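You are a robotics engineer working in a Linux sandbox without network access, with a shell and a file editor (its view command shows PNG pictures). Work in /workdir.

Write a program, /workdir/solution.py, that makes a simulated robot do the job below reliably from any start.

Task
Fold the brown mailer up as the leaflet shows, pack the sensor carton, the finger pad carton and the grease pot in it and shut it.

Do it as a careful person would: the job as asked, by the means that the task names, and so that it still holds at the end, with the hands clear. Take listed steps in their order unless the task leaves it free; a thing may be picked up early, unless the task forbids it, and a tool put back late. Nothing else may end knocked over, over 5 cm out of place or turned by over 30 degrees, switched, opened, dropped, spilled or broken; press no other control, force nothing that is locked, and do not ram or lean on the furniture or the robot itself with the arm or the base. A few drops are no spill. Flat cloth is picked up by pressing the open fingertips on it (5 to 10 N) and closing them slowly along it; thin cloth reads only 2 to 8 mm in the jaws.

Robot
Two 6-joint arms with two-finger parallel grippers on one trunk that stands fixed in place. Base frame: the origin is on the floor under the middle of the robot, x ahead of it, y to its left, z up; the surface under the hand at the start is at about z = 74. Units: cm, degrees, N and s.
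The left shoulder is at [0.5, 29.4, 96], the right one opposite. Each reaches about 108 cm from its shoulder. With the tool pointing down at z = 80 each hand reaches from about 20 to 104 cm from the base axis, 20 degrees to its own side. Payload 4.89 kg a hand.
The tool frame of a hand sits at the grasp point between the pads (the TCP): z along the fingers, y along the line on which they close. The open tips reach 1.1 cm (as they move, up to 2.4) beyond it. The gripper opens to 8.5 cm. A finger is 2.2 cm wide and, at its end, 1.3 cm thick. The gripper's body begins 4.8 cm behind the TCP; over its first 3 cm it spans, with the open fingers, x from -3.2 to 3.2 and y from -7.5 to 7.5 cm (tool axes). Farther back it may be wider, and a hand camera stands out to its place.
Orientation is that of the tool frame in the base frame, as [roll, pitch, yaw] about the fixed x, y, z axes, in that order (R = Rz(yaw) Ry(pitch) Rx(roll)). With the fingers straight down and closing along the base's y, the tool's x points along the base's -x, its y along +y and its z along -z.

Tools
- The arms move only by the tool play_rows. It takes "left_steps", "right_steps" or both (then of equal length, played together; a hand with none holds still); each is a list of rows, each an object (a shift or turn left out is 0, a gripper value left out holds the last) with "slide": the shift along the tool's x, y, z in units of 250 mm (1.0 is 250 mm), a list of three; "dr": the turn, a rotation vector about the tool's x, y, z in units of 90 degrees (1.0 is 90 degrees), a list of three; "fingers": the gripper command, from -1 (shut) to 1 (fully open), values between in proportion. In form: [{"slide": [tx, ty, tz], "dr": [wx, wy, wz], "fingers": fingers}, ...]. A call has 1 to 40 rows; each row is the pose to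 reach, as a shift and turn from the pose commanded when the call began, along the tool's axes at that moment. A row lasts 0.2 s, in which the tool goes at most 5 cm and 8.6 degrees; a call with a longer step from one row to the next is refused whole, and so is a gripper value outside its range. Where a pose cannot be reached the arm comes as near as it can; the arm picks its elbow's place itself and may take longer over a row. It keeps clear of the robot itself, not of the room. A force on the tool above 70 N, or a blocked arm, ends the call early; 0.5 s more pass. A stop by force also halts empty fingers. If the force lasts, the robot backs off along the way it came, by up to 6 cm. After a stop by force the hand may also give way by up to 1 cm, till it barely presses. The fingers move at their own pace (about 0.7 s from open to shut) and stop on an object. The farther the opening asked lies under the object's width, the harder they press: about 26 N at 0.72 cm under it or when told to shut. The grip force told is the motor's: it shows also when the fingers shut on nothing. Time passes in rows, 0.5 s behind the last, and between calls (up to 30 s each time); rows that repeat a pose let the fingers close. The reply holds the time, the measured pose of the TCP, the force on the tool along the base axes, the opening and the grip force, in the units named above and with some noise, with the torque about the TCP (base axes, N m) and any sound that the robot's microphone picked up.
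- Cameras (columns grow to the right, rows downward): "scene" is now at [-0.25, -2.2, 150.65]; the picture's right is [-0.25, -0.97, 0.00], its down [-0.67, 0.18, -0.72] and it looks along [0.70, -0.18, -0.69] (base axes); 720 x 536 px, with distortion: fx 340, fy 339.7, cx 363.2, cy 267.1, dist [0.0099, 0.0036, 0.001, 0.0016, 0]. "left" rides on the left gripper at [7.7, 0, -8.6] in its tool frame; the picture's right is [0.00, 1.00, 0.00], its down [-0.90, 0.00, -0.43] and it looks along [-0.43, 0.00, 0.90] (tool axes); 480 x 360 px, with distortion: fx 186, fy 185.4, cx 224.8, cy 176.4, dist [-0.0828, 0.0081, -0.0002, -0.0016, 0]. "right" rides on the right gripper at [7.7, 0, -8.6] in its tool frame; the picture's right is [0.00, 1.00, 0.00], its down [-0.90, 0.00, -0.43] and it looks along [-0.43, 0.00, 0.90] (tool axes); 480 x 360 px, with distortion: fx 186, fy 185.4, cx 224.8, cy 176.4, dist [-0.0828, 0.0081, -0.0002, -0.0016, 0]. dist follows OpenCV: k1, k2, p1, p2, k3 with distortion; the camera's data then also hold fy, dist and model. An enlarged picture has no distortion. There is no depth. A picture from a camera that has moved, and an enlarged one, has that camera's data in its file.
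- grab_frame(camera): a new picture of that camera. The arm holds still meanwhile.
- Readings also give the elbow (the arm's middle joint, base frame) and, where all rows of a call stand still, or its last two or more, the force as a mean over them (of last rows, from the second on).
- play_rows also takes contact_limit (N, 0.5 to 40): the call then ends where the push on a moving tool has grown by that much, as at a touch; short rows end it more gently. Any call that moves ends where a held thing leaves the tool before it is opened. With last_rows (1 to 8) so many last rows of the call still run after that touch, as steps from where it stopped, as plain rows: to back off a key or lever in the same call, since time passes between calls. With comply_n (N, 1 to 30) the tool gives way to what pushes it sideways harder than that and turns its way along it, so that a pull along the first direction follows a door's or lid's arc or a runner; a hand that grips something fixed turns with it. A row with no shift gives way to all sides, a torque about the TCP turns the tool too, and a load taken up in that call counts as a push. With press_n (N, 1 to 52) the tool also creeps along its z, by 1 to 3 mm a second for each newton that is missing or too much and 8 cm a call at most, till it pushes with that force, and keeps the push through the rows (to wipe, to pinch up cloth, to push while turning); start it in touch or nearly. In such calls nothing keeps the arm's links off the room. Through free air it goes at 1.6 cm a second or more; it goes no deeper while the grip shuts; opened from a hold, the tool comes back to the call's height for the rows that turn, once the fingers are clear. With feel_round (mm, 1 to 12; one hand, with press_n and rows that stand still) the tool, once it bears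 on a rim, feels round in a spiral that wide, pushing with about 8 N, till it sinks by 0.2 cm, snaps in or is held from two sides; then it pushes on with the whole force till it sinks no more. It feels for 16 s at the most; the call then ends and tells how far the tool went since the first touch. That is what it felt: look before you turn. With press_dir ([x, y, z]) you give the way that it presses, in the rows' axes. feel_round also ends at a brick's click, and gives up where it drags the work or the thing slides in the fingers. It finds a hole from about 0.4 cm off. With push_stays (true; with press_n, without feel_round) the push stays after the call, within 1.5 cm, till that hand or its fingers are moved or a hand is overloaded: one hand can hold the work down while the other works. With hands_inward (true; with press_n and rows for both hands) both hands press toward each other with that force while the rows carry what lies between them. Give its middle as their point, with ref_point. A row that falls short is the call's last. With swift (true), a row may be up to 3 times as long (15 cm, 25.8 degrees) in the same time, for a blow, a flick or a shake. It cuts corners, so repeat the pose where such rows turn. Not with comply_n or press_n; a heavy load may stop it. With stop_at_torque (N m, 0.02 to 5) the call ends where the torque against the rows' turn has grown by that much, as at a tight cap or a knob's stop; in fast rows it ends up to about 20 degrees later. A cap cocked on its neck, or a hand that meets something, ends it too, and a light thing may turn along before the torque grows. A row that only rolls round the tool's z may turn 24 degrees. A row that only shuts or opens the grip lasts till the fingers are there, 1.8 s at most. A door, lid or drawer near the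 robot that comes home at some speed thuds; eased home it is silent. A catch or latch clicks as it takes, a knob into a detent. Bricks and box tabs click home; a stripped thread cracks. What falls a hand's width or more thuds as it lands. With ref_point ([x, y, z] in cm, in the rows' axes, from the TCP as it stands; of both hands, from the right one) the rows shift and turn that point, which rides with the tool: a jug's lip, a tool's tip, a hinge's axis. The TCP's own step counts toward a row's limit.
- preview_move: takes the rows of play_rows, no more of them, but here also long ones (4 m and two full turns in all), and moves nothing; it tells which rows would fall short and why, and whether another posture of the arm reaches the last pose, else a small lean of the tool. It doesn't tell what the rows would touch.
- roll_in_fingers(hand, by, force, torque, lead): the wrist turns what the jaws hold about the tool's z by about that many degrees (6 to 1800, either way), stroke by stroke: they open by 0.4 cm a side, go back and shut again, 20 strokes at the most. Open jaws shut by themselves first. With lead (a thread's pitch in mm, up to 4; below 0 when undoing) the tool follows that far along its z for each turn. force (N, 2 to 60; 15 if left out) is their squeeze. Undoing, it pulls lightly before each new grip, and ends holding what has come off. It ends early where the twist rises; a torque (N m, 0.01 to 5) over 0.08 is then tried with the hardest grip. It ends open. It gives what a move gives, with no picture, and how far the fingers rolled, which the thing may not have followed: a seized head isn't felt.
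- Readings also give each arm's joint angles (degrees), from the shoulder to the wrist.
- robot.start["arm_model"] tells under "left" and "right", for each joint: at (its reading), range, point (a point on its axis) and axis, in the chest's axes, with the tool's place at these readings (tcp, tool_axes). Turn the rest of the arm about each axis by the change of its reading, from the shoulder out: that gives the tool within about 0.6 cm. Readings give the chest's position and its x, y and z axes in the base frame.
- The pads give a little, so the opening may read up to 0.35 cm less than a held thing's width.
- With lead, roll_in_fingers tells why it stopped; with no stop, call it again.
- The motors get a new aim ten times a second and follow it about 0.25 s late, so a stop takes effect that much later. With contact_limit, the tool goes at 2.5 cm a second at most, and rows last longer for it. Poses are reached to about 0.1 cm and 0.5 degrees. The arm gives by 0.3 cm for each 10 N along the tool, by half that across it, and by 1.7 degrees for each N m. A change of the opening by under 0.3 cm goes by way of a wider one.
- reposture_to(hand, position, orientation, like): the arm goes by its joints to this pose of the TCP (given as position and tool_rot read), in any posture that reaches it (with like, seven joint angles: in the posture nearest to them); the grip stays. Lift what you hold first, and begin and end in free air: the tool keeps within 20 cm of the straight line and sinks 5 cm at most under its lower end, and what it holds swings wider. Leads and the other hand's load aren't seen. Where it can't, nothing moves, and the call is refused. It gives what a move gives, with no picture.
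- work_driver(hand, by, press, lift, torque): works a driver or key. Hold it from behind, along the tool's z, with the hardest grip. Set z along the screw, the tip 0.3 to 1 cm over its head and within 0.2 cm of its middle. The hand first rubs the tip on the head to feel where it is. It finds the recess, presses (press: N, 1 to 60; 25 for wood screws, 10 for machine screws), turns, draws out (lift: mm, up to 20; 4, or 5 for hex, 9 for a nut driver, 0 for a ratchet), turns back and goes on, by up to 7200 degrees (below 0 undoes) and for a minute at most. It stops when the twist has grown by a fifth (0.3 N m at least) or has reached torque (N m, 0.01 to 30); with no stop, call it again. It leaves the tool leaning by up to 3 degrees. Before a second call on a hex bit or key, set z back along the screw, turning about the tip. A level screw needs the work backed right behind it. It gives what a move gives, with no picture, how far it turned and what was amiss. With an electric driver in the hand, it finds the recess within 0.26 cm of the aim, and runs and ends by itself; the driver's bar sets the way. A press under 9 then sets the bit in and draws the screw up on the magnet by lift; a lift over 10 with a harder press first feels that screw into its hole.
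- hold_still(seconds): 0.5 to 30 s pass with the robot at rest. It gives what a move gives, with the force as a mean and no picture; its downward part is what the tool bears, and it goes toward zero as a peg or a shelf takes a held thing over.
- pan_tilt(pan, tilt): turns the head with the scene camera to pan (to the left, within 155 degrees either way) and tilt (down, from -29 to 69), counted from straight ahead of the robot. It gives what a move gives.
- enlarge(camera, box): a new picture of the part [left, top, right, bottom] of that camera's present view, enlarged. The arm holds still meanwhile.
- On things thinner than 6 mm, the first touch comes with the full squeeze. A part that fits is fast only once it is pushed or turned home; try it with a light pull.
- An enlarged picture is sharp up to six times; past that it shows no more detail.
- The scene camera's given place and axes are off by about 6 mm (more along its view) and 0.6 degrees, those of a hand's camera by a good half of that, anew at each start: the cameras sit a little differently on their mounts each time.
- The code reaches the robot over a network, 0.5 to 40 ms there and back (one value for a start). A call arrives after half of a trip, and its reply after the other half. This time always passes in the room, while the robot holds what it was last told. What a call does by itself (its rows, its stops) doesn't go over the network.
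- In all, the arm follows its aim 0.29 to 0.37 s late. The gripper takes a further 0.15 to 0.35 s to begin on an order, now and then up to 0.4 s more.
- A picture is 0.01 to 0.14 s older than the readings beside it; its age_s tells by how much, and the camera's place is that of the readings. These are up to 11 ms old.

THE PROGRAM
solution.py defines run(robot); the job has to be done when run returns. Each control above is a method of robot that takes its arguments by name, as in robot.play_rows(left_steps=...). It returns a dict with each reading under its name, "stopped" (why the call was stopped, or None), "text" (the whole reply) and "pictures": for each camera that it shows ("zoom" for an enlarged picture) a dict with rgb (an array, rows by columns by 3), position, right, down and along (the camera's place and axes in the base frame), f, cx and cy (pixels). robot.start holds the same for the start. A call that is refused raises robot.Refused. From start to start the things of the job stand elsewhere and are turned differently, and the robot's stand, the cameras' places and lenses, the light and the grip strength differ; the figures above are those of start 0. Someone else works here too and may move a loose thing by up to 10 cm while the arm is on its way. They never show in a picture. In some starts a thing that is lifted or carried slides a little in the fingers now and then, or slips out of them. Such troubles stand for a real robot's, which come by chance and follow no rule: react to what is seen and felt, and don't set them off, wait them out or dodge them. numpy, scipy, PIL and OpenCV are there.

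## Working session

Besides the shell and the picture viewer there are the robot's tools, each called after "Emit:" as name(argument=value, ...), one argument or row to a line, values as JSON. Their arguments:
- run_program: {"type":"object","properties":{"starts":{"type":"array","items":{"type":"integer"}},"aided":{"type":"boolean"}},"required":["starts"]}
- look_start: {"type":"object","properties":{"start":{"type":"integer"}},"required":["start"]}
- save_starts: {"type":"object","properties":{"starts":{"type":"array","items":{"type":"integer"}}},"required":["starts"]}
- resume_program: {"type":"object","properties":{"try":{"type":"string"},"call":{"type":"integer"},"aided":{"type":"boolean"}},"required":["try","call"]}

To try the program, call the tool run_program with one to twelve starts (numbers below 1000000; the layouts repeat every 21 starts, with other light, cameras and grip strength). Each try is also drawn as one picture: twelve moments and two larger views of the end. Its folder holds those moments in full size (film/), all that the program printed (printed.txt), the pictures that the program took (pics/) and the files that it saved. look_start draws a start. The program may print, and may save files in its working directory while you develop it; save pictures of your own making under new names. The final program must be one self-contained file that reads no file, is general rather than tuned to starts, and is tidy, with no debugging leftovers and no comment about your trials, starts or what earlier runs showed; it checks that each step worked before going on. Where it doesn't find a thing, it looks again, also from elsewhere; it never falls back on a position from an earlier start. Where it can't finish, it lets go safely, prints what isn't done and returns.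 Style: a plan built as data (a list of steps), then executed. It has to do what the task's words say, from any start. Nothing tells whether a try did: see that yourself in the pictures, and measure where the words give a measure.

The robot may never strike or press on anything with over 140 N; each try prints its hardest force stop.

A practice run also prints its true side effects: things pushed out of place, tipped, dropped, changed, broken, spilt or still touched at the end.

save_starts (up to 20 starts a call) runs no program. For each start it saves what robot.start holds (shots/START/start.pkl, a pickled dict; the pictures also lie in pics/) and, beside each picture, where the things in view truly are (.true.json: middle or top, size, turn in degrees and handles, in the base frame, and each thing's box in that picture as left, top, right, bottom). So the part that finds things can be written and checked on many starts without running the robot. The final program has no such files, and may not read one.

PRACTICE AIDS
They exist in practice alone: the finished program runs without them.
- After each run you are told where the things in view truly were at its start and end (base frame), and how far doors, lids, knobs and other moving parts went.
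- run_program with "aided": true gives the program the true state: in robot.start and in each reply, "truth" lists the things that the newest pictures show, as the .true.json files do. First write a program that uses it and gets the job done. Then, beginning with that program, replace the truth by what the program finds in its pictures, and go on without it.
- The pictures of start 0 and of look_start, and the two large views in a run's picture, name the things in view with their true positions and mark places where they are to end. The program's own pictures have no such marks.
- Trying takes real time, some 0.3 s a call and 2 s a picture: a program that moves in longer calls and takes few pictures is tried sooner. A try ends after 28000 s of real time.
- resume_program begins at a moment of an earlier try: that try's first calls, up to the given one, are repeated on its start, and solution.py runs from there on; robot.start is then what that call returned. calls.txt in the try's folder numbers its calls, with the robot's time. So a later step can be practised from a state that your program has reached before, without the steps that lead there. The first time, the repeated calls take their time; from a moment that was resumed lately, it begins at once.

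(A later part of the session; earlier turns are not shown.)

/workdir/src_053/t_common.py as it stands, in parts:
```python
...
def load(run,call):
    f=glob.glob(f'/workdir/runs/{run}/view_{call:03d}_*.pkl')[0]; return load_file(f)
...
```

```bash
cd /workdir; cat src/c_eyes.py; cat sec; cat build; cat ot; cat src/t_common.py
```

```text
# ------------------------------------------------------------------------------------------------------------ seeing

CELL = .5
GRID = np.stack(np.meshgrid(np.arange(10, 135, CELL), np.arange(-110, 110, CELL), indexing='ij'), -1)


def on_grid(values, points):
    """Reads a map of the table's plane at points."""
    index = (np.asarray(points)[..., :2] - GRID[0, 0]) / CELL
    return ndimage.map_coordinates(values, np.moveaxis(index, -1, 0), order=1, mode='nearest')


def sample(image, pixels):
    pixels = np.clip(pixels, -9, 9999).astype(np.float32)
    return cv2.remap(image, pixels[..., 0], pixels[..., 1], cv2.INTER_LINEAR, borderMode=cv2.BORDER_CONSTANT)


def painted(shape, polygons):
    mask = np.zeros(shape[:2], np.uint8)
    for polygon in polygons:
        cv2.fillPoly(mask, [np.round(np.clip(polygon, -9999, 9999) * 8).astype(np.int32)], 1, shift=3)
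    return mask.astype(np.float32)


def slopes_of(image):
    smooth = cv2.GaussianBlur(image, (0, 0), 1.)
    return np.array([cv2.Sobel(smooth, cv2.CV_32F, *order) / 8 for order in ((1, 0), (0, 1))])


class View:
    """A picture with its camera's place. The mount is that camera's error: a shift and a turn along its own axes."""

    def __init__(self, camera, picture, mount, balls):
        self.camera, self.mount, self.lens = camera, mount, picture
        self.position = np.array(picture['position'], float)
        self.axes = np.column_stack([picture['right'], picture['down'], picture['along']])
        self.logs = np.log(cv2.GaussianBlur(np.asarray(picture['rgb'], np.float32), (0, 0), .8) + 10)
        self.tone = self.logs @ np.float32([1, .3, -1])
        self.slopes = slopes_of(self.logs[..., 1])
        self.clear = np.pad(np.ones(np.subtract(self.tone.shape, 4), np.float32), 2)
        centres = (balls[:, :3] - self.position) @ self.axes
        for centre, radius in zip(centres, balls[:, 3] * 1.2):
            if centre[2] > radius * 1.2:
                across = unit(np.cross(centre, (0, 1, 0)))
                rim = [centre + radius * (across * cos(a) + np.cross(unit(centre), across) * sin(a))
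                       for a in range(0, 360, 30)]
                self.clear *= 1 - painted(self.clear.shape, [self.pixels(np.array(rim))])

    def pixels(self, rays):
        x, y = (np.clip(rays[..., i] / np.maximum(rays[..., 2], .1), -1.9, 1.9) for i in (0, 1))
        lens = self.lens
        if lens.get('dist') is not None:
            k1, k2, p1, p2, k3 = lens['dist']
            r2 = x * x + y * y
            gain = 1 + r2 * (k1 + r2 * (k2 + r2 * k3))
            x, y = (x * gain + 2 * p1 * x * y + p2 * (r2 + 2 * x * x),
                    y * gain + 2 * p2 * x * y + p1 * (r2 + 2 * y * y))
        return np.stack([lens['cx'] + lens['f'] * x, lens['cy'] + lens.get('fy', lens['f']) * y], -1) - .5

    def project(self, points, mount=None):
        mount = self.mount if mount is None else mount
        return self.pixels(((points - self.position) @ self.axes - mount[:3]) @ cv2.Rodrigues(np.radians(mount[3:]))[0])

    def scale(self, points):
        """Pixels to a cm at the points."""
        return self.lens['f'] / np.maximum((points - self.position) @ self.axes[:, 2], 1.)

    def plane(self, height):
        """The pixels of the grid's points on a level plane."""
        return self.project(np.dstack([GRID, np.full(GRID.shape[:2], height)]))

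    def silhouette(self, faces):
        """Those of the faces' outline points that lie on the visible silhouette, and their outward normals."""
        outlines = [self.project(face) for face in faces]
        mask, pixels = painted(self.tone.shape, outlines), np.vstack(outlines)
        ahead = np.vstack([np.roll(outline, -1, 0) - outline for outline in outlines])
        behind = np.vstack([outline - np.roll(outline, 1, 0) for outline in outlines])
        lengths = np.linalg.norm(ahead, axis=1) + 1e-6
        normals = ahead[:, ::-1] * (1, -1) / lengths[:, None]
        straight = (ahead * behind).sum(1) > .9 * lengths * np.linalg.norm(behind, axis=1)
        steps = np.maximum(.12 * self.scale(np.vstack(faces)), 1.3)[:, None, None] * np.array([-3, -1, 1, 3])[:, None]
        probes = pixels[:, None] + normals[:, None] * steps
        inward = sample(mask, probes) @ [1, 1, -1, -1]
        keep = straight & (abs(inward) > 1.6) & (sample(self.clear, probes).min(1) > .5)
        return np.flatnonzero(keep), (normals * np.sign(inward)[:, None])[keep]

    def unhidden(self, points, faces):
        """Whether each of the points lies behind none of the faces."""
        rays, pixels, free = points - self.position, self.project(points)[None], np.ones(len(points), bool)
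        for face in faces:
            normal = np.linalg.svd(face - face[0], full_matrices=False)[2][2]
            beyond = (points - face[0]) @ normal / (rays @ normal + 1e-9) * np.linalg.norm(rays, axis=1)
            free &= (beyond < .4) | (sample(painted(self.tone.shape, [self.project(face)]), pixels)[0] < .5)
        return free

    def edges(self, image, points, normals, reach):
        """The pixels where an image falls off along the normals within reach of the points, and how steeply."""
        if not len(points):
            return np.zeros((0, 2)), np.zeros(0)
        pixels, step = self.project(points), np.maximum(self.scale(points) * max(.05, reach / 25), .5)
        offsets = np.arange(-31, 32) * step[:, None]
        probes = pixels[:, None] + normals[:, None] * offsets[..., None]
        falls = -ndimage.gaussian_filter1d(sample(image, probes), 2., order=1, axis=1) * 5
        falls *= ndimage.minimum_filter1d(sample(self.clear, probes), 7, axis=1) > .99
        nearness = np.exp(-.5 * (offsets / (self.scale(points) * reach)[:, None]) ** 2)
        peaks = (falls >= np.roll(falls, 1, 1)) & (falls >= np.roll(falls, -1, 1))
        rows, best = np.arange(len(points)), np.argmax((np.tanh(falls / .25) * nearness * peaks)[:, 1:-1], 1) + 1
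        before, peak, after = (falls[rows, best + k] for k in (-1, 0, 1))
        fine = np.clip((after - before) / (2 * (2 * peak - before - after) + 1e-6), -.5, .5)
        return pixels + normals * (offsets[rows, best] + fine * step)[:, None], np.maximum(peak, 0)


def fit_outline(views, images, model, guess, spread, reaches=(1.5, 1., .6, .4, .3, .3)):
    """Fits a model's values, each known to within a spread, so that its silhouette lies on the images' edges.

    The model turns values into faces and the cameras' mounts. Gives the values and the part of the silhouette found.
    """
    guess, spread = np.append(guess, .05), np.append(spread, .05)
    values, support = guess.copy(), 0.
    for reach in reaches:
        faces, mounts = model(values[:-1])
        points, matches = np.vstack(faces), []
        for view, image in zip(views, images):
            view.mount = mounts.get(view.camera, view.mount)
            index, normals = view.silhouette(faces)
            matches.append((view, index, normals, *view.edges(image, points[index], normals, reach)))

        def misses(trial):
            outlines, trial_mounts = model(trial[:-1])
            dots = np.vstack(outlines)
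            return np.concatenate([((found - seen.project(dots[which], trial_mounts.get(seen.camera))) * out).sum(1)
                                   / seen.scale(dots[which]) - trial[-1] for seen, which, out, found, _ in matches])

        strength = np.clip(np.concatenate([match[-1] for match in matches]) / .06 - .3, 0, 1)
        if len(strength) < 12:
            return guess[:-1], 0.
        miss = misses(values)
        slopes = np.column_stack([(misses(values + nudge) - miss) * 100 for nudge in np.diag(spread / 100)])
        change = np.zeros(len(values))
        for _ in range(6):
            weights = strength / (1 + ((miss + slopes @ change) / (reach * .6)) ** 2) ** 2 / (reach * .6) ** 2
            normal = slopes.T @ (slopes * weights[:, None]) + np.eye(len(values))
            change = -np.linalg.solve(normal, slopes.T @ (weights * miss) + (values - guess) / spread)
        values += change * spread
        support = np.mean(strength * (abs(miss + slopes @ change) < .25))
    return values[:-1], support


def search_mailer(views, folds, centre, radius, spin):
    """Searches the table's plane for the mailer's silhouette, within a distance and a turn of a frame."""
    field = 0
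    for view in views:
        pixels = view.plane(centre.z)
        slopes = slopes_of(sample(view.tone, pixels)) * cv2.erode(sample(view.clear, pixels), np.ones((5, 5)))
        field = field + slopes / (np.hypot(*slopes) + .03)
    eye = views[0].position - centre.origin
    allowed = np.linalg.norm(GRID - centre[:2], axis=2) < radius
    faces, best = mailer_faces(folds), (-np.inf, None)
    for yaw in centre.yaw + np.arange(-spin, spin + 1, 4):
        turned = [face @ turn(UP, yaw).T for face in faces]
        shadows = [eye + (face - eye) * (eye[2] / (eye[2] - face[:, 2:])) for face in turned]
        kernels = slopes_of(painted((161, 161), [shadow[:, 1::-1] / CELL + 80 for shadow in shadows]))
        scores = sum(cv2.filter2D(part, -1, kernel) for part, kernel in zip(field, kernels)) * allowed
        if scores.max() > best[0]:
            best = (scores.max(), Frame(*GRID[np.unravel_index(scores.argmax(), scores.shape)], centre.z, yaw))
    return best[1]


def fit_mailer(views, frame, folds, loose=(), **options):
    """Refines the mailer's frame and the angles of its loose creases; also gives the part of its silhouette found."""
    def unpack(values):
        return Frame(*values[:2], frame.z, values[2]), {**folds, **dict(zip(loose, values[3:]))}

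    def model(values):
        trial, angles = unpack(values)
        return [trial.point(face) for face in mailer_faces(angles)], {}

    guess = [frame.x, frame.y, frame.yaw, *(folds.get(name, 0.) for name in loose)]
    values, support = fit_outline(views, [view.tone for view in views], model, guess, [2, 2, 5] + [8] * len(loose),
                                  **options)
    return *unpack(values), support


def crease_evidence(view, frame, folds, crease, angle):
    """How well a view's lines bear out the panels that hang on a crease, were it at an angle; below 0 they don't."""
    faces, swung = ([frame.point(face) for face in mailer_faces({**folds, crease: angle + more})] for more in (0, 10))
    points = np.vstack(faces)
    swing = np.linalg.norm(np.vstack(swung) - points, axis=1)
    own = (swing > .15) & (KDTree(points[swing < 1e-6]).query(points)[0] > .45)
    if not own.any():
        return 0.
    along = np.vstack([view.project(np.roll(face, -1, 0)) - view.project(np.roll(face, 1, 0)) for face in faces])[own]
    points, lengths = points[own], np.linalg.norm(along, axis=1) + 1e-6
    normals, scale = along[:, ::-1] * (1, -1) / lengths[:, None], view.scale(points)
    probes = view.project(points)[:, None] + normals[:, None] * np.outer(scale, np.linspace(-.25, .25, 5))[..., None]
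    across = sum(sample(slopes, probes) * normals[:, [i]] for i, slopes in enumerate(view.slopes))
    weights = lengths / scale * (sample(view.clear, probes).min(1) > .5) * view.unhidden(points, faces)
    return weights @ (np.tanh(abs(across).max(1) * scale / .3) - .4) / math.sqrt(weights.sum() + 4)


def footprint(frame, folds):
    """The map of the table's plane under the mailer."""
    return painted(GRID.shape, [((frame.point(face)[:, :2] - GRID[0, 0]) / CELL)[:, ::-1]
                                for face in mailer_faces(folds)]) > 0


def distance_to(cells):
    return ndimage.distance_transform_edt(~cells) * CELL


def against_table(view, bare, height):
    """A view's red, blue and brightness, as logarithms relative to the cells of the map where the table is bare."""
    pixels = view.plane(height)
    seen = bare & (sample(view.clear, pixels) > .99)
    logs = view.logs - np.median(sample(view.logs, pixels)[seen] if seen.sum() > 100 else view.logs.reshape(-1, 3), 0)
    return logs[..., 0] - logs[..., 1], logs[..., 2] - logs[..., 1], logs[..., 1]


def card_map(view, bare, frame):
    """The map of where a view shows card in front of the bare table (1), the table itself (-1), or neither (0)."""
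    red, blue, _ = against_table(view, bare & ~footprint(frame, {}), frame.z)
    return sample(np.clip((red - blue) / .03 - 2.3, -1, 1) * view.clear, view.plane(frame.z)) * bare


def card_cover(view, card, frame, folds):
    """The area of such a map that lies behind the mailer; it is greatest for the right angles."""
    silhouette = painted(view.tone.shape, [view.project(frame.point(face)) for face in mailer_faces(folds)])
    return (sample(silhouette, view.plane(frame.z)) * card).sum() * CELL ** 2


def near_sides(votes, frame):
    """The map of what lies behind those two edges of the table that face the robot."""
    steps = np.arange(-75, 75.)
    square, best = np.stack(np.meshgrid(steps, steps, [0], indexing='ij'), -1)[:, :, 0], (-np.inf, None)
    for yaw in heading(frame) - np.arange(0, 90, 1.):
        corner = frame._replace(yaw=yaw)
        sums = np.pad(on_grid(votes, corner.point(square)).cumsum(0).cumsum(1), ((1, 0), (1, 0)))
        far, left = 90, 90
        for _ in range(2):
            inner = sums[far, left] - sums[:75, [left]] - sums[far, :75] + sums[:75, :75]
            near, right = np.unravel_index(inner.argmax(), inner.shape)
            outer = sums[76:, 76:] - sums[near, 76:] - sums[76:, [right]] + sums[near, right]
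            far, left = np.add(np.unravel_index(outer.argmax(), outer.shape), 76)
        if outer.max() > best[0]:
            best = (outer.max(), Frame(*corner.point([near - 75.5, right - 75.5, 0]), yaw))
    return (((GRID - best[1][:2]) @ best[1].axes[:2, :2]) > 0).all(2)


def map_table(views, frame):
    """Maps the free part of the table top, the place of the flat blank included."""
    beside = distance_to(footprint(frame, {}))
    votes = 0
    for view in views:
        pixels = view.plane(frame.z)
        red, blue, light = (sample(image, pixels) for image in against_table(view, abs(beside - 4) < 2, frame.z))
        seen = sample(view.clear, pixels) > .99
        plain = ((abs(cv2.GaussianBlur(red - blue, (0, 0), 1.)) < .09) & (light > -.55) & (light < .25)
                 & (ndimage.gaussian_gradient_magnitude(light, 1.) < .03))
        labels = ndimage.label(ndimage.binary_opening(plain & seen, np.ones((4, 4))) | (beside < 3))[0]
        joined = (labels == labels[beside == 0].max()) & (plain | (beside < 2))
        votes = votes + np.where(ndimage.binary_dilation(joined, iterations=2), 1., np.where(plain, -.4, -1.)) * seen
    top = ((votes > 0) | (beside < 2)) & near_sides(np.clip(votes, -1, 1), frame)
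    labels = ndimage.label(ndimage.binary_closing(top, np.ones((3, 3))))[0]
    return labels == labels[beside == 0].max()


def item_images(view, item, bare, height):
    """How much each pixel has an item's colour, and guesses at its whole body, whose top may be pale with glare."""
    red, blue, light = against_table(view, bare, height)
    bright = np.clip(light / .2 - .6, 0, 1)
    strength = {'red': red - .05 + np.minimum(blue + .08, 0), 'blue': (blue - red) * .9,
                'yellow': (-blue - 1.7 * abs(red)) * (1.6 + 2.6 * bright)}[item.colour]
    colour = np.clip(strength / .25 - .3, 0, 1) * view.clear
    pale = bright * np.clip(1.7 - (red - blue) / .06, 0, 1) * view.clear
    bodies = [colour if item.round else np.minimum(colour + pale, 1)]
    if item.colour == 'yellow':
        beige = np.clip((red - blue) / .05 - .9, 0, 1) * np.clip((-blue - 1.4 * abs(red)) / .02, 0, 1) * view.clear
        bodies.append(np.minimum(bodies[0] + beige, 1))
    return colour, [np.maximum(body, ndimage.binary_fill_holes(body > .5)) for body in bodies]


def find_item(view, item, bare, height, region):
    """Looks for an item in a region of the map; gives how well it fits, from 0 to 1, and its frame."""
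    colour, bodies = item_images(view, item, bare, height)
    blobs = cv2.GaussianBlur(sample(colour, view.plane(height + item.height / 2)), (0, 0), 1.8 / CELL)
    peaks = (blobs == ndimage.maximum_filter(blobs, 9)) & (blobs > .04) & region
    faces, found = item.faces(), (0., None)
    corners = np.array([face[0] for face in faces[1:]])
    corners = np.vstack([corners, corners + UP * item.height])
    steps = np.arange(-9, 9.1, .2)

    def model(values):
        return [Frame(*values[:2], height, values[2]).point(face) for face in faces], {}

    for (x, y), body in itertools.product(GRID[peaks][np.argsort(-blobs[peaks])[:6]], bodies):
        centre = np.array([x, y, height + item.height / 2])
        pixel, scale = view.project(centre), view.scale(centre)
        window = pixel + np.stack(np.meshgrid(steps, steps), -1) * scale
        shows, clear, tinted = (sample(image, window) > .5 for image in (body, view.clear, colour))
        shows = ndimage.binary_closing(shows, np.ones((4, 4))) & (ndimage.distance_transform_edt(~tinted) < 17)
        labels = ndimage.label(shows)[0]
        blob = np.isin(labels, labels[30:61, 30:61][tinted[30:61, 30:61]]) & (labels > 0)
        weights = np.where(clear, 1., .3) * np.where(tinted, 1.5, np.where(blob, .6, 1.))

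        def match(frame):
            """The overlap of the blob with the item's silhouette."""
            hull = cv2.convexHull(((view.project(frame.point(corners)) - pixel) / scale * 5 + 45).astype(np.float32))
            inside = painted(blob.shape, [hull[:, 0]]) > 0
            return weights[inside & blob].sum() / weights[inside | blob].sum()

        best = Frame(x, y, height, 0.)
        for step in (1.2, .6, .3):
            trials = itertools.product((-step, 0, step), (-step, 0, step), range(0, 1 if item.round else 180, 15))
            best = max((Frame(best.x + dx, best.y + dy, height, yaw) for dx, dy, yaw in trials), key=match)
        values, _ = fit_outline([view], [body], model, [best.x, best.y, best.yaw], [1, 1, 15], (.6, .4, .3))
        refined = Frame(*values[:2], height, values[2])
        best = refined if match(refined) > match(best) - .05 else best
        found = max(found, (match(best), best), key=lambda each: each[0])
    return found

#!/bin/bash
# sec RUN from to
awk -v a="^== $2 " -v b="^== $3 " '$0~a{p=1} $0~b{p=0} p' /workdir/runs/$1/log.txt | grep -v '^==' | sed -E 's/^#([0-9]+) [0-9]+s /\1 /; s/  +/ /g' | cut -c1-${4:-110} | tr '\n' '|'; echo
#!/usr/bin/env python3
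"""build [final] [until=N] [resume=RUN:STEP]"""
import sys,glob,re,py_compile,pickle
a=dict((x.split('=')+[''])[:2] for x in sys.argv[1:])
t=''.join(open(f).read() for f in sorted(glob.glob('/workdir/src/[a-g]_*.py')))
if 'final' in a:
    t=''.join(l for l in t.splitlines(True) if not l.rstrip().endswith('#D'))
    t=re.sub(r'\n{4,}','\n\n\n',t)
else:
    st=None
    if 'resume' in a:
        run,k,*n=a['resume'].split(':'); d=glob.glob(f"/workdir/runs/{run}*")[0]; st=pickle.dumps(dict(pickle.load(open(f'{d}/state_{k}.pkl','rb')),index=int((n or [k])[0]))); print('try',d.split('/')[-1],'call',pickle.loads(st)['ncall'])
    t+=open('/workdir/src/x_debug.py').read()+f"RESUME = {st!r}\nUNTIL = {a.get('until',99)}\n"
open('/workdir/solution.py','w').write(t); py_compile.compile('/workdir/solution.py',doraise=True); print(len(t.splitlines()),'lines')
#!/bin/bash
mkdir -p /tmp/fake; cd /tmp/fake; f=$1; shift; cat /workdir/src/[a-f]_*.py /workdir/src/t_common.py /workdir/src/$f > t_$$.py; python3 t_$$.py "$@"; rm t_$$.py
import pickle,glob,json,os,sys,time
from PIL import Image
def truth(s):
    T={}
    for f in glob.glob(f'/workdir/shots/{s}/pics/*.true.json'):
        for t in json.load(open(f))['things']: T[t['name']]=t
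    return T
def read_pose(r,s):
    n=NAMES[s]; return Pose(np.array(r[n+'_position']),Rotation.from_euler('xyz',r[n+'_tool_rot'],degrees=True).as_matrix(),r[n+'_opening'])
def start_views(s):
    r=pickle.load(open(f'/workdir/shots/{s}/start.pkl','rb'))
    balls=np.vstack([arm_balls(k,read_pose(r,k)) for k in NAMES])
    return [View(c,r['pictures'][c],np.zeros(6),balls) for c in ('scene','left','right')]
STARTS=sorted(map(int,os.listdir('/workdir/shots')))
def save(ims,cols,name='/workdir/v.png'):
    h=max(i.shape[0] for i in ims); w=max(i.shape[1] for i in ims); o=np.zeros((h*((len(ims)+cols-1)//cols),w*cols,3),np.uint8)
    for k,i in enumerate(ims): o[k//cols*h:k//cols*h+i.shape[0],k%cols*w:k%cols*w+i.shape[1]]=i
    Image.fromarray(o).save(name)
def overlay(v,faces,col=(0,255,0),im=None):
    if im is None: im=(v.lens['rgb']*(.6+.4*v.clear[...,None])).astype(np.uint8)
    i,n=v.silhouette(faces)
    for p in v.project(np.vstack(faces)[i]): cv2.circle(im,tuple(np.round(p).astype(int).tolist()),1,col,-1)
    return im
def load(run,call):
    f=glob.glob(f'/workdir/runs/{run}/view_{call:03d}_*.pkl')[0]; return load_file(f)
def load_file(f):
    d=pickle.load(open(f,'rb')); p=dict(d['picture'],rgb=cv2.imdecode(d['png'],1))
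    v=View(d['camera'],p,d['mount'],d['balls']); v.d=d; return v
def state(run,k):
    st=pickle.load(open(f'/workdir/runs/{run}/state_{k}.pkl','rb'))
    return st,Table(np.unpackbits(st['top'])[:GRID[..., 0].size].reshape(GRID.shape[:2]) > 0, {ITEMS[i]: Frame(*f) for i, f in st['items0']})
```

```bash
cd /workdir; ./sec 055_start211 8 10 200 | head -120
```

```text
161 held 0.93 0.17 rF[-2 -3 42]| feel 0.05/0 -0.00/-0 -0.01/0| bite 9.6|168 42 -0.13 5.6 rF[-2 0 41] lF[-5 -0 3] LIW=31 LWT=13|172 50 lF[-1 -0 1] LOW=5|174 pinched lF[11 2 -0] lo0.23 LIW=40 LOW=11|176 up lF[0 -2 -10] LIW=17 LOW=84 LWT=1|177 pinched lF[8 -1 -9] lo0.23 LIW=43 LOW=51 LWT=11| push 0.00/-8 0.00/-3 0.00/0 0.00/5 0.01/10 0.03/15 0.09/17 0.13/22 0.15/24 0.62/19|188 compressed 3.6 rF[0 2 42] lF[-11 -6 13] LIW=-47 LWT=104 e[0.16 0.23 -0.8]|190 off lF[-0 0 -0] LIW=-18 LOW=46 LWT=58|193 held 0.98 0.74 rF[-0 1 22]|195 V LBE=92 LIW=-12 LOW=89 LWT=76|200 astride rF[2 0 22] LFE=90 LIW=76 LWT=87|201 shut o0.64 rF[-1 -0 23] LIW=105 LWT=75|202 down o0.64 lF[-1 -4 12]|204 open lF[-0 0 0] LIW=98 LWT=81|206 top rF[-1 2 21] lF[-1 -4 8] LIW=93 LWT=86|208 held 0.94 0.64 LIW=91 LWT=88|210 V lF[-0 0 -0]|215 astride|216 shut o0.63 rF[-1 -1 24] lF[3 -1 -8]|217 down o0.63 rF[-1 1 21] lF[-1 -5 6]|219 open lF[0 1 -0]|221 top lF[-0 -2 9]|223 held 0.94 0.64|225 V lF[0 0 1]|230 astride|231 shut o0.63 lF[4 -0 -4]|232 down o0.63 lF[2 -2 13]|234 open lF[-1 -0 -0]|236 top lF[-1 -1 8]|TROUBLE the side wall's tab did not click home ['lock_side_wall:1738']|236 failed|241 found 0.56 rF[0 0 -1] lF[-0 1 -0] TF=20 e[0.03 0.02 0.0]|242 found 0.77 89 e[-0.08 0.10 -0.2]|247 held 0.94 0.33 rF[-1 -2 22]|249 V|254 astride|255 shut o0.66 rF[-1 1 23] lF[2 -2 -2]|256 down o0.66 lF[1 -2 5]|258 open lF[0 -0 -1]|260 top lF[0 1 10]|262 held 0.94 0.35|264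 V lF[1 1 -1]|269 astride|270 shut o0.64 rF[-0 -1 24] lF[-2 1 -6]|271 down o0.64 rF[-0 0 22] lF[-5 -2 7]|273 open lF[-0 0 -0]|275 top lF[-0 -5 8]|277 held 0.94 0.41|279 V lF[0 1 -0]|284 astride|285 shut o0.65 lF[4 -1 -6]|286 down o0.65 lF[-1 -2 10]|288 open lF[-0 -0 0]|290 top lF[0 -1 9]|TROUBLE the side wall's tab did not click home ['lock_side_wall:1738']|290 failed|294 found 0.76 rF[1 1 -0] lF[-0 -1 -0] e[-0.06 0.08 -0.2]|295 found 0.76 89 e[-0.06 0.08 -0.2]|300 held 0.95 0.34 rF[-1 -2 20]|302 V rF[0 -2 23]|307 astride|308 shut o0.67 rF[-1 1 23] lF[-3 -1 -7]|309 down o0.67 rF[2 1 22] lF[-5 -4 6]|311 open lF[-1 0 -0]|313 top lF[0 -2 12]|315 held 0.95 0.40 rF[-1 0 23]|317 V lF[0 -1 0]|322 astride|323 shut o0.68 lF[1 -4 0]|324 down o0.64 lF[1 -4 11]|326 open rF[-1 2 21] lF[0 0 0]|328 top lF[0 -0 8]|330 held 0.96 0.39|332 V rF[1 0 22] lF[0 -0 0]|337 astride|338 shut o0.63 lF[1 -0 -7]|339 down o0.63 rF[-2 1 21] lF[-0 -6 12]|341 open lF[1 1 0]|343 top lF[0 -4 11]|TROUBLE the side wall's tab did not click home ['lock_side_wall:1738']|343 failed|347 found 0.78 rF[-0 1 0] lF[-1 0 0] e[-0.08 0.11 -0.0]|348 found 0.78 89 e[-0.07 0.12 -0.1]|353 held 0.93 0.27 rF[-1 1 22]|355 V|360 astride|361 shut o0.65 lF[-2 1 -4]|362 down o0.65 lF[-3 -2 10]|364 open lF[-1 0 1]|366 top lF[-1 -1 10]|368 held 0.95 0.31|370 V rF[2 1 22] lF[-0 1 0]|375 astride|376 shut o0.63 rF[2 0 25] lF[-2 0 -6]|377 down o0.63 lF[-4 -3 8]|379 open rF[1 -1 22] lF[0 0 -0]|381 top lF[1 -2 10]|383 held 0.96 0.33|385 V lF[0 -0 0]|390 astride rF[-1 0 23]|391 shut o0.63 rF[2 -2 24] lF[1 -0 -6]|392 down o0.63 rF[1 -0 20] lF[-1 -3 10]|394 open lF[-0 -0 -0]|396 top lF[-1 -4 10]|TROUBLE the side wall's tab did not click home ['lock_side_wall:1738']|396 failed|399 end rF[0 -0 1] lF[-0 1 0]|
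```

```bash
cd /workdir; for r in runs/055_* runs/054_*; do n=$(basename $r); echo "-- $n"; ./sec $n 9 10 100 | sed 's/!! *heard: */!!/' | cut -c1-520; done
```

```text
-- 055_start211
193 held 0.98 0.74 rF[-0 1 22]|195 V LBE=92 LIW=-12 LOW=89 LWT=76|200 astride rF[2 0 22] LFE=90 LIW=76 LWT=87|201 shut o0.64 rF[-1 -0 23] LIW=105 LWT=75|202 down o0.64 lF[-1 -4 12]|204 open lF[-0 0 0] LIW=98 LWT=81|206 top rF[-1 2 21] lF[-1 -4 8] LIW=93 LWT=86|208 held 0.94 0.64 LIW=91 LWT=88|210 V lF[-0 0 -0]|215 astride|216 shut o0.63 rF[-1 -1 24] lF[3 -1 -8]|217 down o0.63 rF[-1 1 21] lF[-1 -5 6]|219 open lF[0 1 -0]|221 top lF[-0 -2 9]|223 held 0.94 0.64|225 V lF[0 0 1]|230 astride|231 shut o0.63 lF[4 -0 -4]|232
-- 055_start220
181 held 0.95 0.54 rF[0 -0 21]|183 V LIW=-13 LOW=88 LWT=82|188 astride LIW=73 LWT=92|#189 stop: row 8 (left hand): the held thing left the tool; the commanded p|190 shut o0.65 rF[-3 -1 23] lF[2 -3 -3] LIW=105 LWT=75|191 down o0.65 rF[-4 2 22] lF[-0 -4 7]|193 open lF[-1 0 1] LIW=93 LWT=86| !!click|195 top lF[-0 -2 13] LIW=90 LWT=90|199 found 0.72 88 rF[1 0 -0] lF[0 -0 0] e[0.05 0.10 -0.4]| ex left outer wall 85 4.4/2.0|
-- 055_start222
189 held 0.95 0.52 rF[0 -0 23]|191 V LBE=89 LIW=-6 LOW=87 LWT=78|196 astride LIW=90|197 shut o0.63 lF[3 -1 -0] LIW=105 LOW=90|198 down o0.63 rF[-2 2 22] lF[6 -8 20]|200 open lF[0 0 0] LIW=99 LWT=80|202 top lF[-0 -3 16] LIW=92 LWT=87| !!click|204 held 0.93 0.35 BW=84|206 V lF[1 -0 0]|211 astride rF[-1 -1 22]|212 shut o0.64|214 open|217 found 0.90 90 rF[-0 -0 0] e[0.00 0.14 0.1]| ex left outer wall 100 4.0/2.8|
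-- 055_start223
193 held 0.96 0.51 rF[-0 2 23]|195 V LIW=-6 LOW=89 LWT=74|200 astride LIW=67 LWT=94|201 shut o0.67 rF[1 0 24] lF[-1 -0 -2] LIW=97 LWT=83 e[0.13 0.06 -0.6]|202 down o0.67 lF[-1 -2 14]|204 open lF[-0 -1 -1]| !!click|206 top lF[-0 -3 10] LIW=86 LWT=93|210 found 0.68 89 rF[-1 0 -0] lF[0 0 0] e[-0.09 0.01 -0.3]| ex left outer wall 85 4.1/3.0|
-- 055_start225
208 held 0.99 0.54 rF[0 2 22]|210 V LBE=90 LIW=-16 LOW=88 LWT=84|215 astride LIW=71 LWT=92|216 shut o0.64 lF[3 -1 1] LIW=105 LWT=75|217 down o0.64 lF[2 -7 14]|219 open lF[-0 -1 0] LIW=91 LWT=88| !!click|221 top lF[1 -2 11] LIW=88 LWT=91|225 found 0.72 88 rF[0 1 0] lF[0 1 0] e[-0.06 0.18 -0.2]| ex left outer wall 85 4.3/3.0|
-- 055_start226
197 held 0.94 0.44 rF[1 -0 23]|199 V LBE=90 LIW=-13 LOW=90 LWT=77|204 astride LFE=89 LIW=66 LWT=98|205 shut o0.68 rF[-5 0 22] lF[6 -2 -2] LIW=106 LWT=74|206 down o0.68 lF[1 -5 11]|208 open lF[0 0 -1] LIW=96 LWT=83| !!click|210 top lF[-0 -3 11] LIW=90 LWT=89|214 found 0.77 89 rF[-0 0 -0] lF[0 -1 0] e[0.03 0.18 -0.2]| ex left outer wall 100 4.1/1.6|
-- 055_start227
178 held 0.97 0.61 rF[1 1 23]|180 V LIW=-13 LOW=82 LWT=88|185 astride LBE=89 LIW=66 LOW=89 LWT=98|186 shut o0.62 rF[-4 0 22] lF[6 0 -8] LIW=103 LWT=77 e[0.03 0.11 0.2]|187 down o0.62 lF[1 -6 10]| !!click|189 open lF[-0 0 -0] LIW=90 LWT=89|192 found 0.71 89 rF[-1 0 0] e[0.02 0.09 -0.1]| ex left outer wall 85 4.3/3.5|
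-- 055_start228
205 held 0.94 0.59 rF[-0 2 23]|207 V LBE=90 LIW=-14 LOW=90 LWT=76|212 astride rF[-0 3 21] LIW=64 LWT=98|#213 stop: row 8 (left hand): the held thing left the tool; the commanded p|214 shut o0.62 rF[-2 1 22] LIW=106 LWT=74|215 down o0.62 lF[3 -5 15]|217 open lF[1 -1 -0] LIW=97 LWT=82| !!click|219 top lF[1 -1 8] LIW=90 LWT=89|223 found 0.76 89 rF[-0 0 1] lF[-0 0 1] e[0.02 0.03 -0.4]| ex left outer wall 85 4.1/2.4|
-- 055_start229
199 held 0.96 0.71 rF[1 1 22]|201 V LBE=89 LIW=-16 LOW=88 LWT=80|206 astride LFE=89 LIW=73 LWT=92| !!click|207 shut o0.62 rF[-3 0 21] lF[6 -1 -0] LIW=91 LWT=89 e[0.10 0.19 -0.2]|209 open lF[-0 0 -1]|212 found 0.71 88 rF[-0 0 0] e[0.01 0.19 -0.2]| ex left outer wall 85 4.1/2.3|
-- 055_start230
198 held 0.97 0.86 rF[2 -1 23]|200 V LIW=-20 LOW=88 LWT=84|205 astride lF[1 2 -0] BW=85 LIW=65 LWT=99| !!click|206 shut o0.64 LIW=91 LWT=89 e[0.11 -0.05 -0.2]|208 open rF[-2 -2 22] lF[-1 -0 0]|211 found 0.72 88 rF[1 -0 -0] e[-0.13 -0.01 -0.4]| ex left outer wall 85 4.2/1.7|
-- 055_start232
248 held 0.95 0.51 rF[-2 1 22]|250 V rF[1 2 23] LBE=89 LIW=-17 LOW=88 LWT=82|255 astride LFE=89 LIW=71 LWT=93|256 shut o0.64 rF[-3 -0 23] lF[4 -1 0] LIW=101 LWT=79|257 down o0.64 rF[-3 2 21] lF[1 -6 11]| !!click|259 open lF[0 0 0] LIW=91 LWT=88|262 found 0.79 89 rF[-0 0 -0] e[-0.05 0.24 -0.6]| ex left outer wall 85 4.2/0.9|
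-- 055_start239
205 held 0.95 0.48 rF[0 1 21]|207 V LIW=-10 LOW=90 LWT=75|212 astride LIW=62 LWT=98|213 shut o0.68 lF[-3 -1 -0] LIW=93 LWT=87|214 down o0.61 lF[-5 -8 19]| !!click|216 open lF[-0 -1 -0]|219 found 0.71 89 rF[-0 -0 0] e[-0.11 -0.04 -0.3]| ex left outer wall 85 4.2/3.4|
-- 054_start210
211 held 0.93 0.76 rF[2 2 20]|213 V LBE=90 LIW=-18 LOW=90 LWT=81|218 astride rF[0 1 22] lF[4 0 -2] FW=87 LFE=89 LIW=67 LWT=97|219 shut o0.63 LIW=104 LWT=76 e[0.01 0.16 0.6]|220 down o0.63 rF[-2 4 21] lF[3 -3 5]|222 open lF[-0 -0 1] LIW=93 LWT=86| !!click|224 top lF[-1 -1 9] LIW=87 LWT=92|228 found 0.83 88 rF[1 1 0] lF[0 -1 -0] RFE=92 e[-0.05 0.17 -0.5]| ex left outer wall 85 4.0/1.5|
-- 054_start211
197 held 0.96 0.73 rF[2 2 21]|199 V LBE=93 LIW=11 LOW=91 LWT=54|204 astride LBE=89 LFE=90 LIW=71 LWT=93|205 shut o0.61 rF[-3 0 23] lF[3 -0 -4] LIW=103 LWT=77 e[0.02 0.09 0.1]|206 down o0.61 rF[-2 3 21] lF[-1 -5 10]|208 open lF[1 -0 1]| !!click|210 top lF[0 -3 9] LIW=90 LWT=89|214 found 0.74 88 rF[-0 -1 -0] lF[1 0 -0] e[-0.08 0.10 -0.7]| ex left outer wall 85 4.1/1.5|
-- 054_start212
173 held 0.94 0.56 rF[0 1 21]|175 V LIW=-15 LOW=90 LWT=79|180 astride BW=85 LIW=66 LWT=97|181 shut o0.63 rF[-3 0 23] lF[5 -2 -2] LIW=106 LWT=75|182 down o0.63 rF[-3 2 21] lF[3 -6 18]|184 open lF[-1 1 0] LIW=94 LWT=85| !!click|186 top lF[-1 -3 14] LIW=90 LWT=90|190 found 0.72 89 rF[-1 0 -1] lF[-1 1 0] e[0.06 0.06 -0.3]| ex left outer wall 100 4.5/3.4|
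-- 054_start213
200 held 0.94 0.80 rF[0 1 23]|202 V LBE=91 LIW=10 LOW=91 LWT=55|207 astride LFE=89 LIW=72 LWT=92|#208 stop: row 9 (left hand): the held thing left the tool; the commanded p|209 shut o0.65 lF[2 -1 -6] LIW=101 LWT=80|210 down o0.65 rF[-3 2 21] lF[2 -8 12]|212 open lF[-1 -1 0]| !!click|214 top lF[0 -1 10] LIW=91 LWT=88|218 found 0.70 89 rF[0 0 0] lF[1 0 0] e[-0.15 0.22 -0.3]| ex left outer wall 100 4.2/3.1|
-- 054_start214
201 held 0.94 0.73 rF[-1 1 22]|203 V LBE=90 LIW=-17 LOW=90 LWT=81|208 astride LFE=89 LIW=68 LWT=94|#209 stop: row 5 (left hand): the held thing left the tool; the commanded p|210 shut o0.61 lF[1 -1 -5] LIW=94 LWT=86|211 down o0.61 lF[-3 -7 13]|213 open lF[-1 -0 0] LIW=91| !!click|215 top lF[1 -1 12] LIW=86 LWT=93|219 found 0.70 89 rF[-1 -0 1] lF[1 1 0] e[-0.13 0.17 -0.5]| ex left outer wall 85 4.1/3.0|
-- 054_start215
186 held 0.95 0.65 rF[1 1 22]|188 V LIW=-18 LOW=87 LWT=82|193 astride LIW=72 LOW=89 LWT=94|194 shut o0.64 rF[-3 -0 22] lF[5 1 1] LIW=104 LWT=77 e[0.06 0.00 0.2]|195 down o0.64 lF[4 -6 15]|197 open lF[-1 -1 0] LIW=91 LWT=88| !!click|199 top lF[0 -2 9]|203 found 0.64 96 rF[-0 -0 -0] lF[0 0 1] RFE=89 e[-0.01 -0.05 -0.5]| ex left outer wall 85 4.1/3.1|
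-- 054_start216
195 held 0.95 0.65 rF[0 1 22]|197 V LBE=89 LIW=-9 LOW=88 LWT=75|202 astride lF[3 -1 -2] LFE=89 LIW=70 LWT=94|203 shut o0.65 rF[-3 -0 21] lF[6 -1 -0] LIW=94 LWT=87 e[0.18 0.18 0.2]|204 down o0.65 lF[5 -6 17]| !!click|206 open lF[0 -0 1] LIW=91|209 found 0.71 89 rF[-0 -0 -1] e[0.05 0.18 -0.3]| ex left outer wall 85 4.1/2.8|
-- 054_start217
187 held 0.94 0.50 rF[-1 2 23]|189 V rF[-1 2 21] LBE=90 LOW=90 LWT=73|194 astride lF[3 1 -1] LIW=64 LWT=99|195 shut o0.64 rF[-3 -1 21] lF[4 -1 -6] LIW=101 LWT=79|196 down o0.64 lF[2 -6 14]|198 open lF[-1 -0 0] LIW=96 LWT=84| !!click|200 top lF[-0 -2 9] LIW=91 LWT=89|204 found 0.75 89 rF[-0 -1 0] lF[-0 0 -0] e[0.04 0.15 -0.2]| ex left outer wall 85 4.1/2.3|
-- 054_start218
197 held 0.93 0.77 rF[1 2 21]|199 V LBE=92 LIW=10 LOW=91 LWT=54|204 astride LBE=89 LFE=89 LIW=70 LWT=92|#205 stop: row 9 (left hand): the held thing left the tool; the commanded p|206 shut o0.66 lF[1 -2 -5] LIW=106 LWT=75|207 down o0.66 lF[-1 -6 11]|209 open lF[1 -1 0] LIW=103| !!click|211 top lF[2 -2 12] LIW=89 LWT=90|215 found 0.72 89 rF[-0 -0 -0] lF[0 0 0] e[-0.13 0.11 -0.6]| ex left outer wall 100 4.2/3.7|
-- 054_start219
209 held 0.97 0.88 rF[-1 2 22]|211 V LBE=90 LIW=-13 LOW=90 LWT=73|216 astride lF[2 -0 -1] LIW=66 LWT=97|217 shut o0.64 rF[-3 -1 24] lF[8 1 -1] LIW=106 LWT=75 e[0.13 0.08 -0.0]|218 down o0.64 rF[-4 1 21] lF[2 -7 13]|220 open lF[0 -0 1] LIW=98 LWT=81| !!click|222 top lF[2 0 8] LIW=90 LWT=89|226 found 0.71 92 rF[1 1 0] lF[0 0 0] e[0.13 0.11 -0.3]| ex left outer wall 100 4.1/3.2|
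-- 054_start221
193 held 0.96 0.32 rF[-2 -1 22]|195 V LBE=91 LIW=-16 LOW=89 LWT=79|200 astride rF[1 -0 24] lF[4 -0 0] LFE=89 LIW=73 LWT=93|201 shut o0.65 rF[-5 -0 22] lF[10 -1 -2] LIW=103 LWT=78|202 down o0.65 lF[5 -5 11]|204 open lF[0 0 0] LIW=92 LWT=87| !!click|206 top lF[-0 -4 17] LIW=87 LWT=92|210 found 0.67 88 rF[1 1 -1] lF[1 -0 1] RFE=87 e[-0.12 0.14 -0.3]| ex left outer wall 85 4.4/3.8|
-- 054_start224
172 held 0.94 0.38 rF[0 -0 23]|174 V LIW=-24 LOW=85 LWT=91|179 astride lF[3 -2 1] LFE=89 LIW=64 LOW=89 LWT=99|180 shut o0.63 rF[-3 0 21] lF[4 -1 -7] LIW=106 LWT=74 e[-0.06 0.15 0.2]|181 down o0.63 rF[-5 2 21] lF[-0 -3 19]| !!click|183 open lF[-0 -0 -0] LIW=90 LWT=89|186 found 0.70 89 rF[-0 1 -0] e[0.00 0.14 -0.3]| ex left outer wall 85 4.2/3.1|
```

```bash
cd /workdir; ls runs/055_start211 | head -100 | tr '\n' ' '; cat runs/055_start211/printed.txt
```

```text
calls.txt film film.png log.txt pics printed.txt solution.py state_1.pkl state_2.pkl state_3.pkl state_4.pkl state_5.pkl state_6.pkl state_7.pkl state_8.pkl state_9.pkl view_000_left.pkl view_000_right.pkl view_000_scene.pkl view_002_right.pkl view_003_left.pkl view_005_scene.pkl view_006_scene.pkl view_008_right.pkl view_016_right.pkl view_018_right.pkl view_026_right.pkl view_028_right.pkl view_036_right.pkl view_038_right.pkl view_046_right.pkl view_048_right.pkl view_056_right.pkl view_060_right.pkl view_063_right.pkl view_066_right.pkl view_068_left.pkl view_069_scene.pkl view_074_left.pkl view_101_scene.pkl view_107_left.pkl view_122_scene.pkl view_127_left.pkl view_139_scene.pkl view_144_right.pkl view_156_scene.pkl view_161_right.pkl view_193_right.pkl view_208_right.pkl view_223_right.pkl view_240_scene.pkl view_241_scene.pkl view_242_scene.pkl view_247_right.pkl view_262_right.pkl view_277_right.pkl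 view_294_scene.pkl view_295_scene.pkl view_300_right.pkl view_315_right.pkl view_330_right.pkl view_347_scene.pkl view_348_scene.pkl view_353_right.pkl view_368_right.pkl view_383_right.pkl Trying to lock the left side wall: the side wall's tab did not click home.
Trying to lock the left side wall: the side wall's tab did not click home.
Trying to lock the left side wall: the side wall's tab did not click home.
Trying to lock the left side wall: the side wall's tab did not click home.
Not done: lock the left side wall; raise and crease the right side wall; lock the right side wall; see that both side walls hold; pack the sensor carton at the right end; pack the finger pad carton at the left end; pack the grease pot between them; see that all is packed; fold the lid's wings and tuck flap; shut the lid; square the front wall
```

```bash
cd /workdir; cat > src/t30.py <<'EOF'
for run,call in (('055_start211',223),('055_start211',383),('055_start220',199),('055_start226',214)):
    v=load(run,call); T=v.d['truth']
    print(run,call)
    for k,t in T.items():
        if 'left' in k or k in('front wall','back wall'): print('  ',k,{a:b for a,b in t.items() if a in('now','pivot','centre','note','state','locked')})
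print(T['left inner wall'])
print(T['brown mailer'])
EOF
./ot t30.py; sed -n 195,215p runs/055_start211/calls.txt | cut -c1-260
```

```text
055_start211 223
   back wall {'centre': [69.9, -27.9, 76.7], 'pivot': [69.6, -27.8, 74.1], 'now': 83.5}
   front wall {'centre': [59.6, -25.1, 76.7], 'pivot': [59.8, -25.2, 74.1], 'now': 85.1}
   left front ear {'centre': [64.0, -17.1, 76.7], 'pivot': [61.8, -16.6, 76.7], 'now': 89.4}
   left outer wall {'centre': [67.1, -17.7, 76.7], 'pivot': [67.1, -17.7, 74.1], 'now': 89.6}
   left back ear {'centre': [70.1, -18.8, 76.8], 'pivot': [72.2, -19.3, 76.7], 'now': 89.7}
   left lid wing {'centre': [76.0, -19.0, 83.2], 'pivot': [75.3, -20.8, 83.0], 'now': 0.0}
   left inner wall {'centre': [66.9, -18.2, 76.8], 'pivot': [66.9, -18.1, 79.3], 'now': 91.5}
   left wall top {'centre': [67.0, -17.9, 79.3], 'pivot': [67.1, -17.7, 79.3], 'now': 87.7}
055_start211 383
   back wall {'centre': [70.0, -28.1, 76.7], 'pivot': [69.8, -28.0, 74.1], 'now': 83.9}
   front wall {'centre': [59.7, -25.2, 76.7], 'pivot': [59.9, -25.3, 74.1], 'now': 85.1}
   left front ear {'centre': [64.2, -17.3, 76.7], 'pivot': [62.1, -16.7, 76.7], 'now': 89.5}
   left outer wall {'centre': [67.3, -17.9, 76.7], 'pivot': [67.3, -17.9, 74.1], 'now': 90.0}
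   left back ear {'centre': [70.3, -19.0, 76.8], 'pivot': [72.4, -19.6, 76.7], 'now': 89.6}
   left lid wing {'centre': [76.2, -19.3, 83.2], 'pivot': [75.5, -21.1, 83.1], 'now': 0.0}
   left inner wall {'centre': [67.2, -18.4, 76.8], 'pivot': [67.2, -18.4, 79.3], 'now': 89.0}
   left wall top {'centre': [67.2, -18.2, 79.3], 'pivot': [67.3, -17.9, 79.3], 'now': 90.2}
055_start220 199
   left front ear {'centre': [57.2, -12.4, 76.7], 'pivot': [55.0, -12.0, 76.7], 'now': 89.4}
   front wall {'centre': [53.2, -20.7, 76.7], 'pivot': [53.5, -20.7, 74.1], 'now': 84.1}
   left inner wall {'centre': [60.2, -13.3, 76.8], 'pivot': [60.2, -13.3, 79.3], 'now': 89.5}
   back wall {'centre': [63.7, -22.9, 76.7], 'pivot': [63.4, -22.8, 74.1], 'now': 83.8}
   left wall top {'centre': [60.3, -13.1, 79.3], 'pivot': [60.3, -12.8, 79.3], 'now': 89.7}
   left lid wing {'centre': [69.5, -13.7, 83.1], 'pivot': [68.9, -15.5, 82.9], 'now': 0.1}
   left outer wall {'centre': [60.3, -12.8, 76.7], 'pivot': [60.3, -12.9, 74.1], 'now': 89.4}
   left back ear {'centre': [63.4, -13.7, 76.8], 'pivot': [65.5, -14.2, 76.7], 'now': 89.4}
055_start226 214
   left inner wall {'centre': [55.5, -17.0, 76.8], 'pivot': [55.5, -17.0, 79.3], 'now': 90.3}
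   left front ear {'centre': [52.6, -16.1, 76.7], 'pivot': [50.4, -15.6, 76.7], 'now': 89.4}
   left wall top {'centre': [55.6, -16.8, 79.3], 'pivot': [55.7, -16.5, 79.3], 'now': 88.9}
   left outer wall {'centre': [55.7, -16.5, 76.7], 'pivot': [55.6, -16.6, 74.1], 'now': 89.4}
   left back ear {'centre': [58.6, -17.5, 76.7], 'pivot': [60.8, -18.0, 76.7], 'now': 89.4}
   front wall {'centre': [48.4, -24.2, 76.7], 'pivot': [48.6, -24.2, 74.1], 'now': 85.5}
   left lid wing {'centre': [64.5, -17.6, 83.2], 'pivot': [63.9, -19.4, 83.0], 'now': 0.1}
   back wall {'centre': [58.7, -26.6, 76.7], 'pivot': [58.5, -26.6, 74.1], 'now': 85.3}
{'name': 'brown mailer left inner wall', 'centre': [55.5, -17.0, 76.8], 'handles': [[55.5, -17.1, 75.0]], 'moves': 'turns', 'axis': [0.97, -0.23, 0.0], 'pivot': [55.5, -17.0, 79.3], 'now': 90.3, 'shut_open': [90.0, 0.0]}
{'name': 'brown mailer', 'centre': [53.5, -25.4, 74.1], 'size': [18.1, 10.2, 0.2], 'yaw': -103.0, 'tilt': 0, 'foot_top_z': [74.0, 74.2]}
195 509.1 s play_rows
196 510.6 s play_rows
197 512.0 s play_rows
198 514.1 s play_rows
199 516.1 s play_rows
200 517.8 s play_rows
201 521.2 s play_rows
202 523.7 s play_rows
203 525.5 s play_rows
204 526.8 s play_rows
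205 528.4 s play_rows
206 531.5 s play_rows
207 533.1 s play_rows
208 533.1 s grab_frame
209 536.3 s play_rows
210 539.8 s play_rows
211 541.2 s play_rows
212 542.7 s play_rows
213 544.1 s play_rows
214 546.0 s play_rows
215 547.0 s play_rows
```

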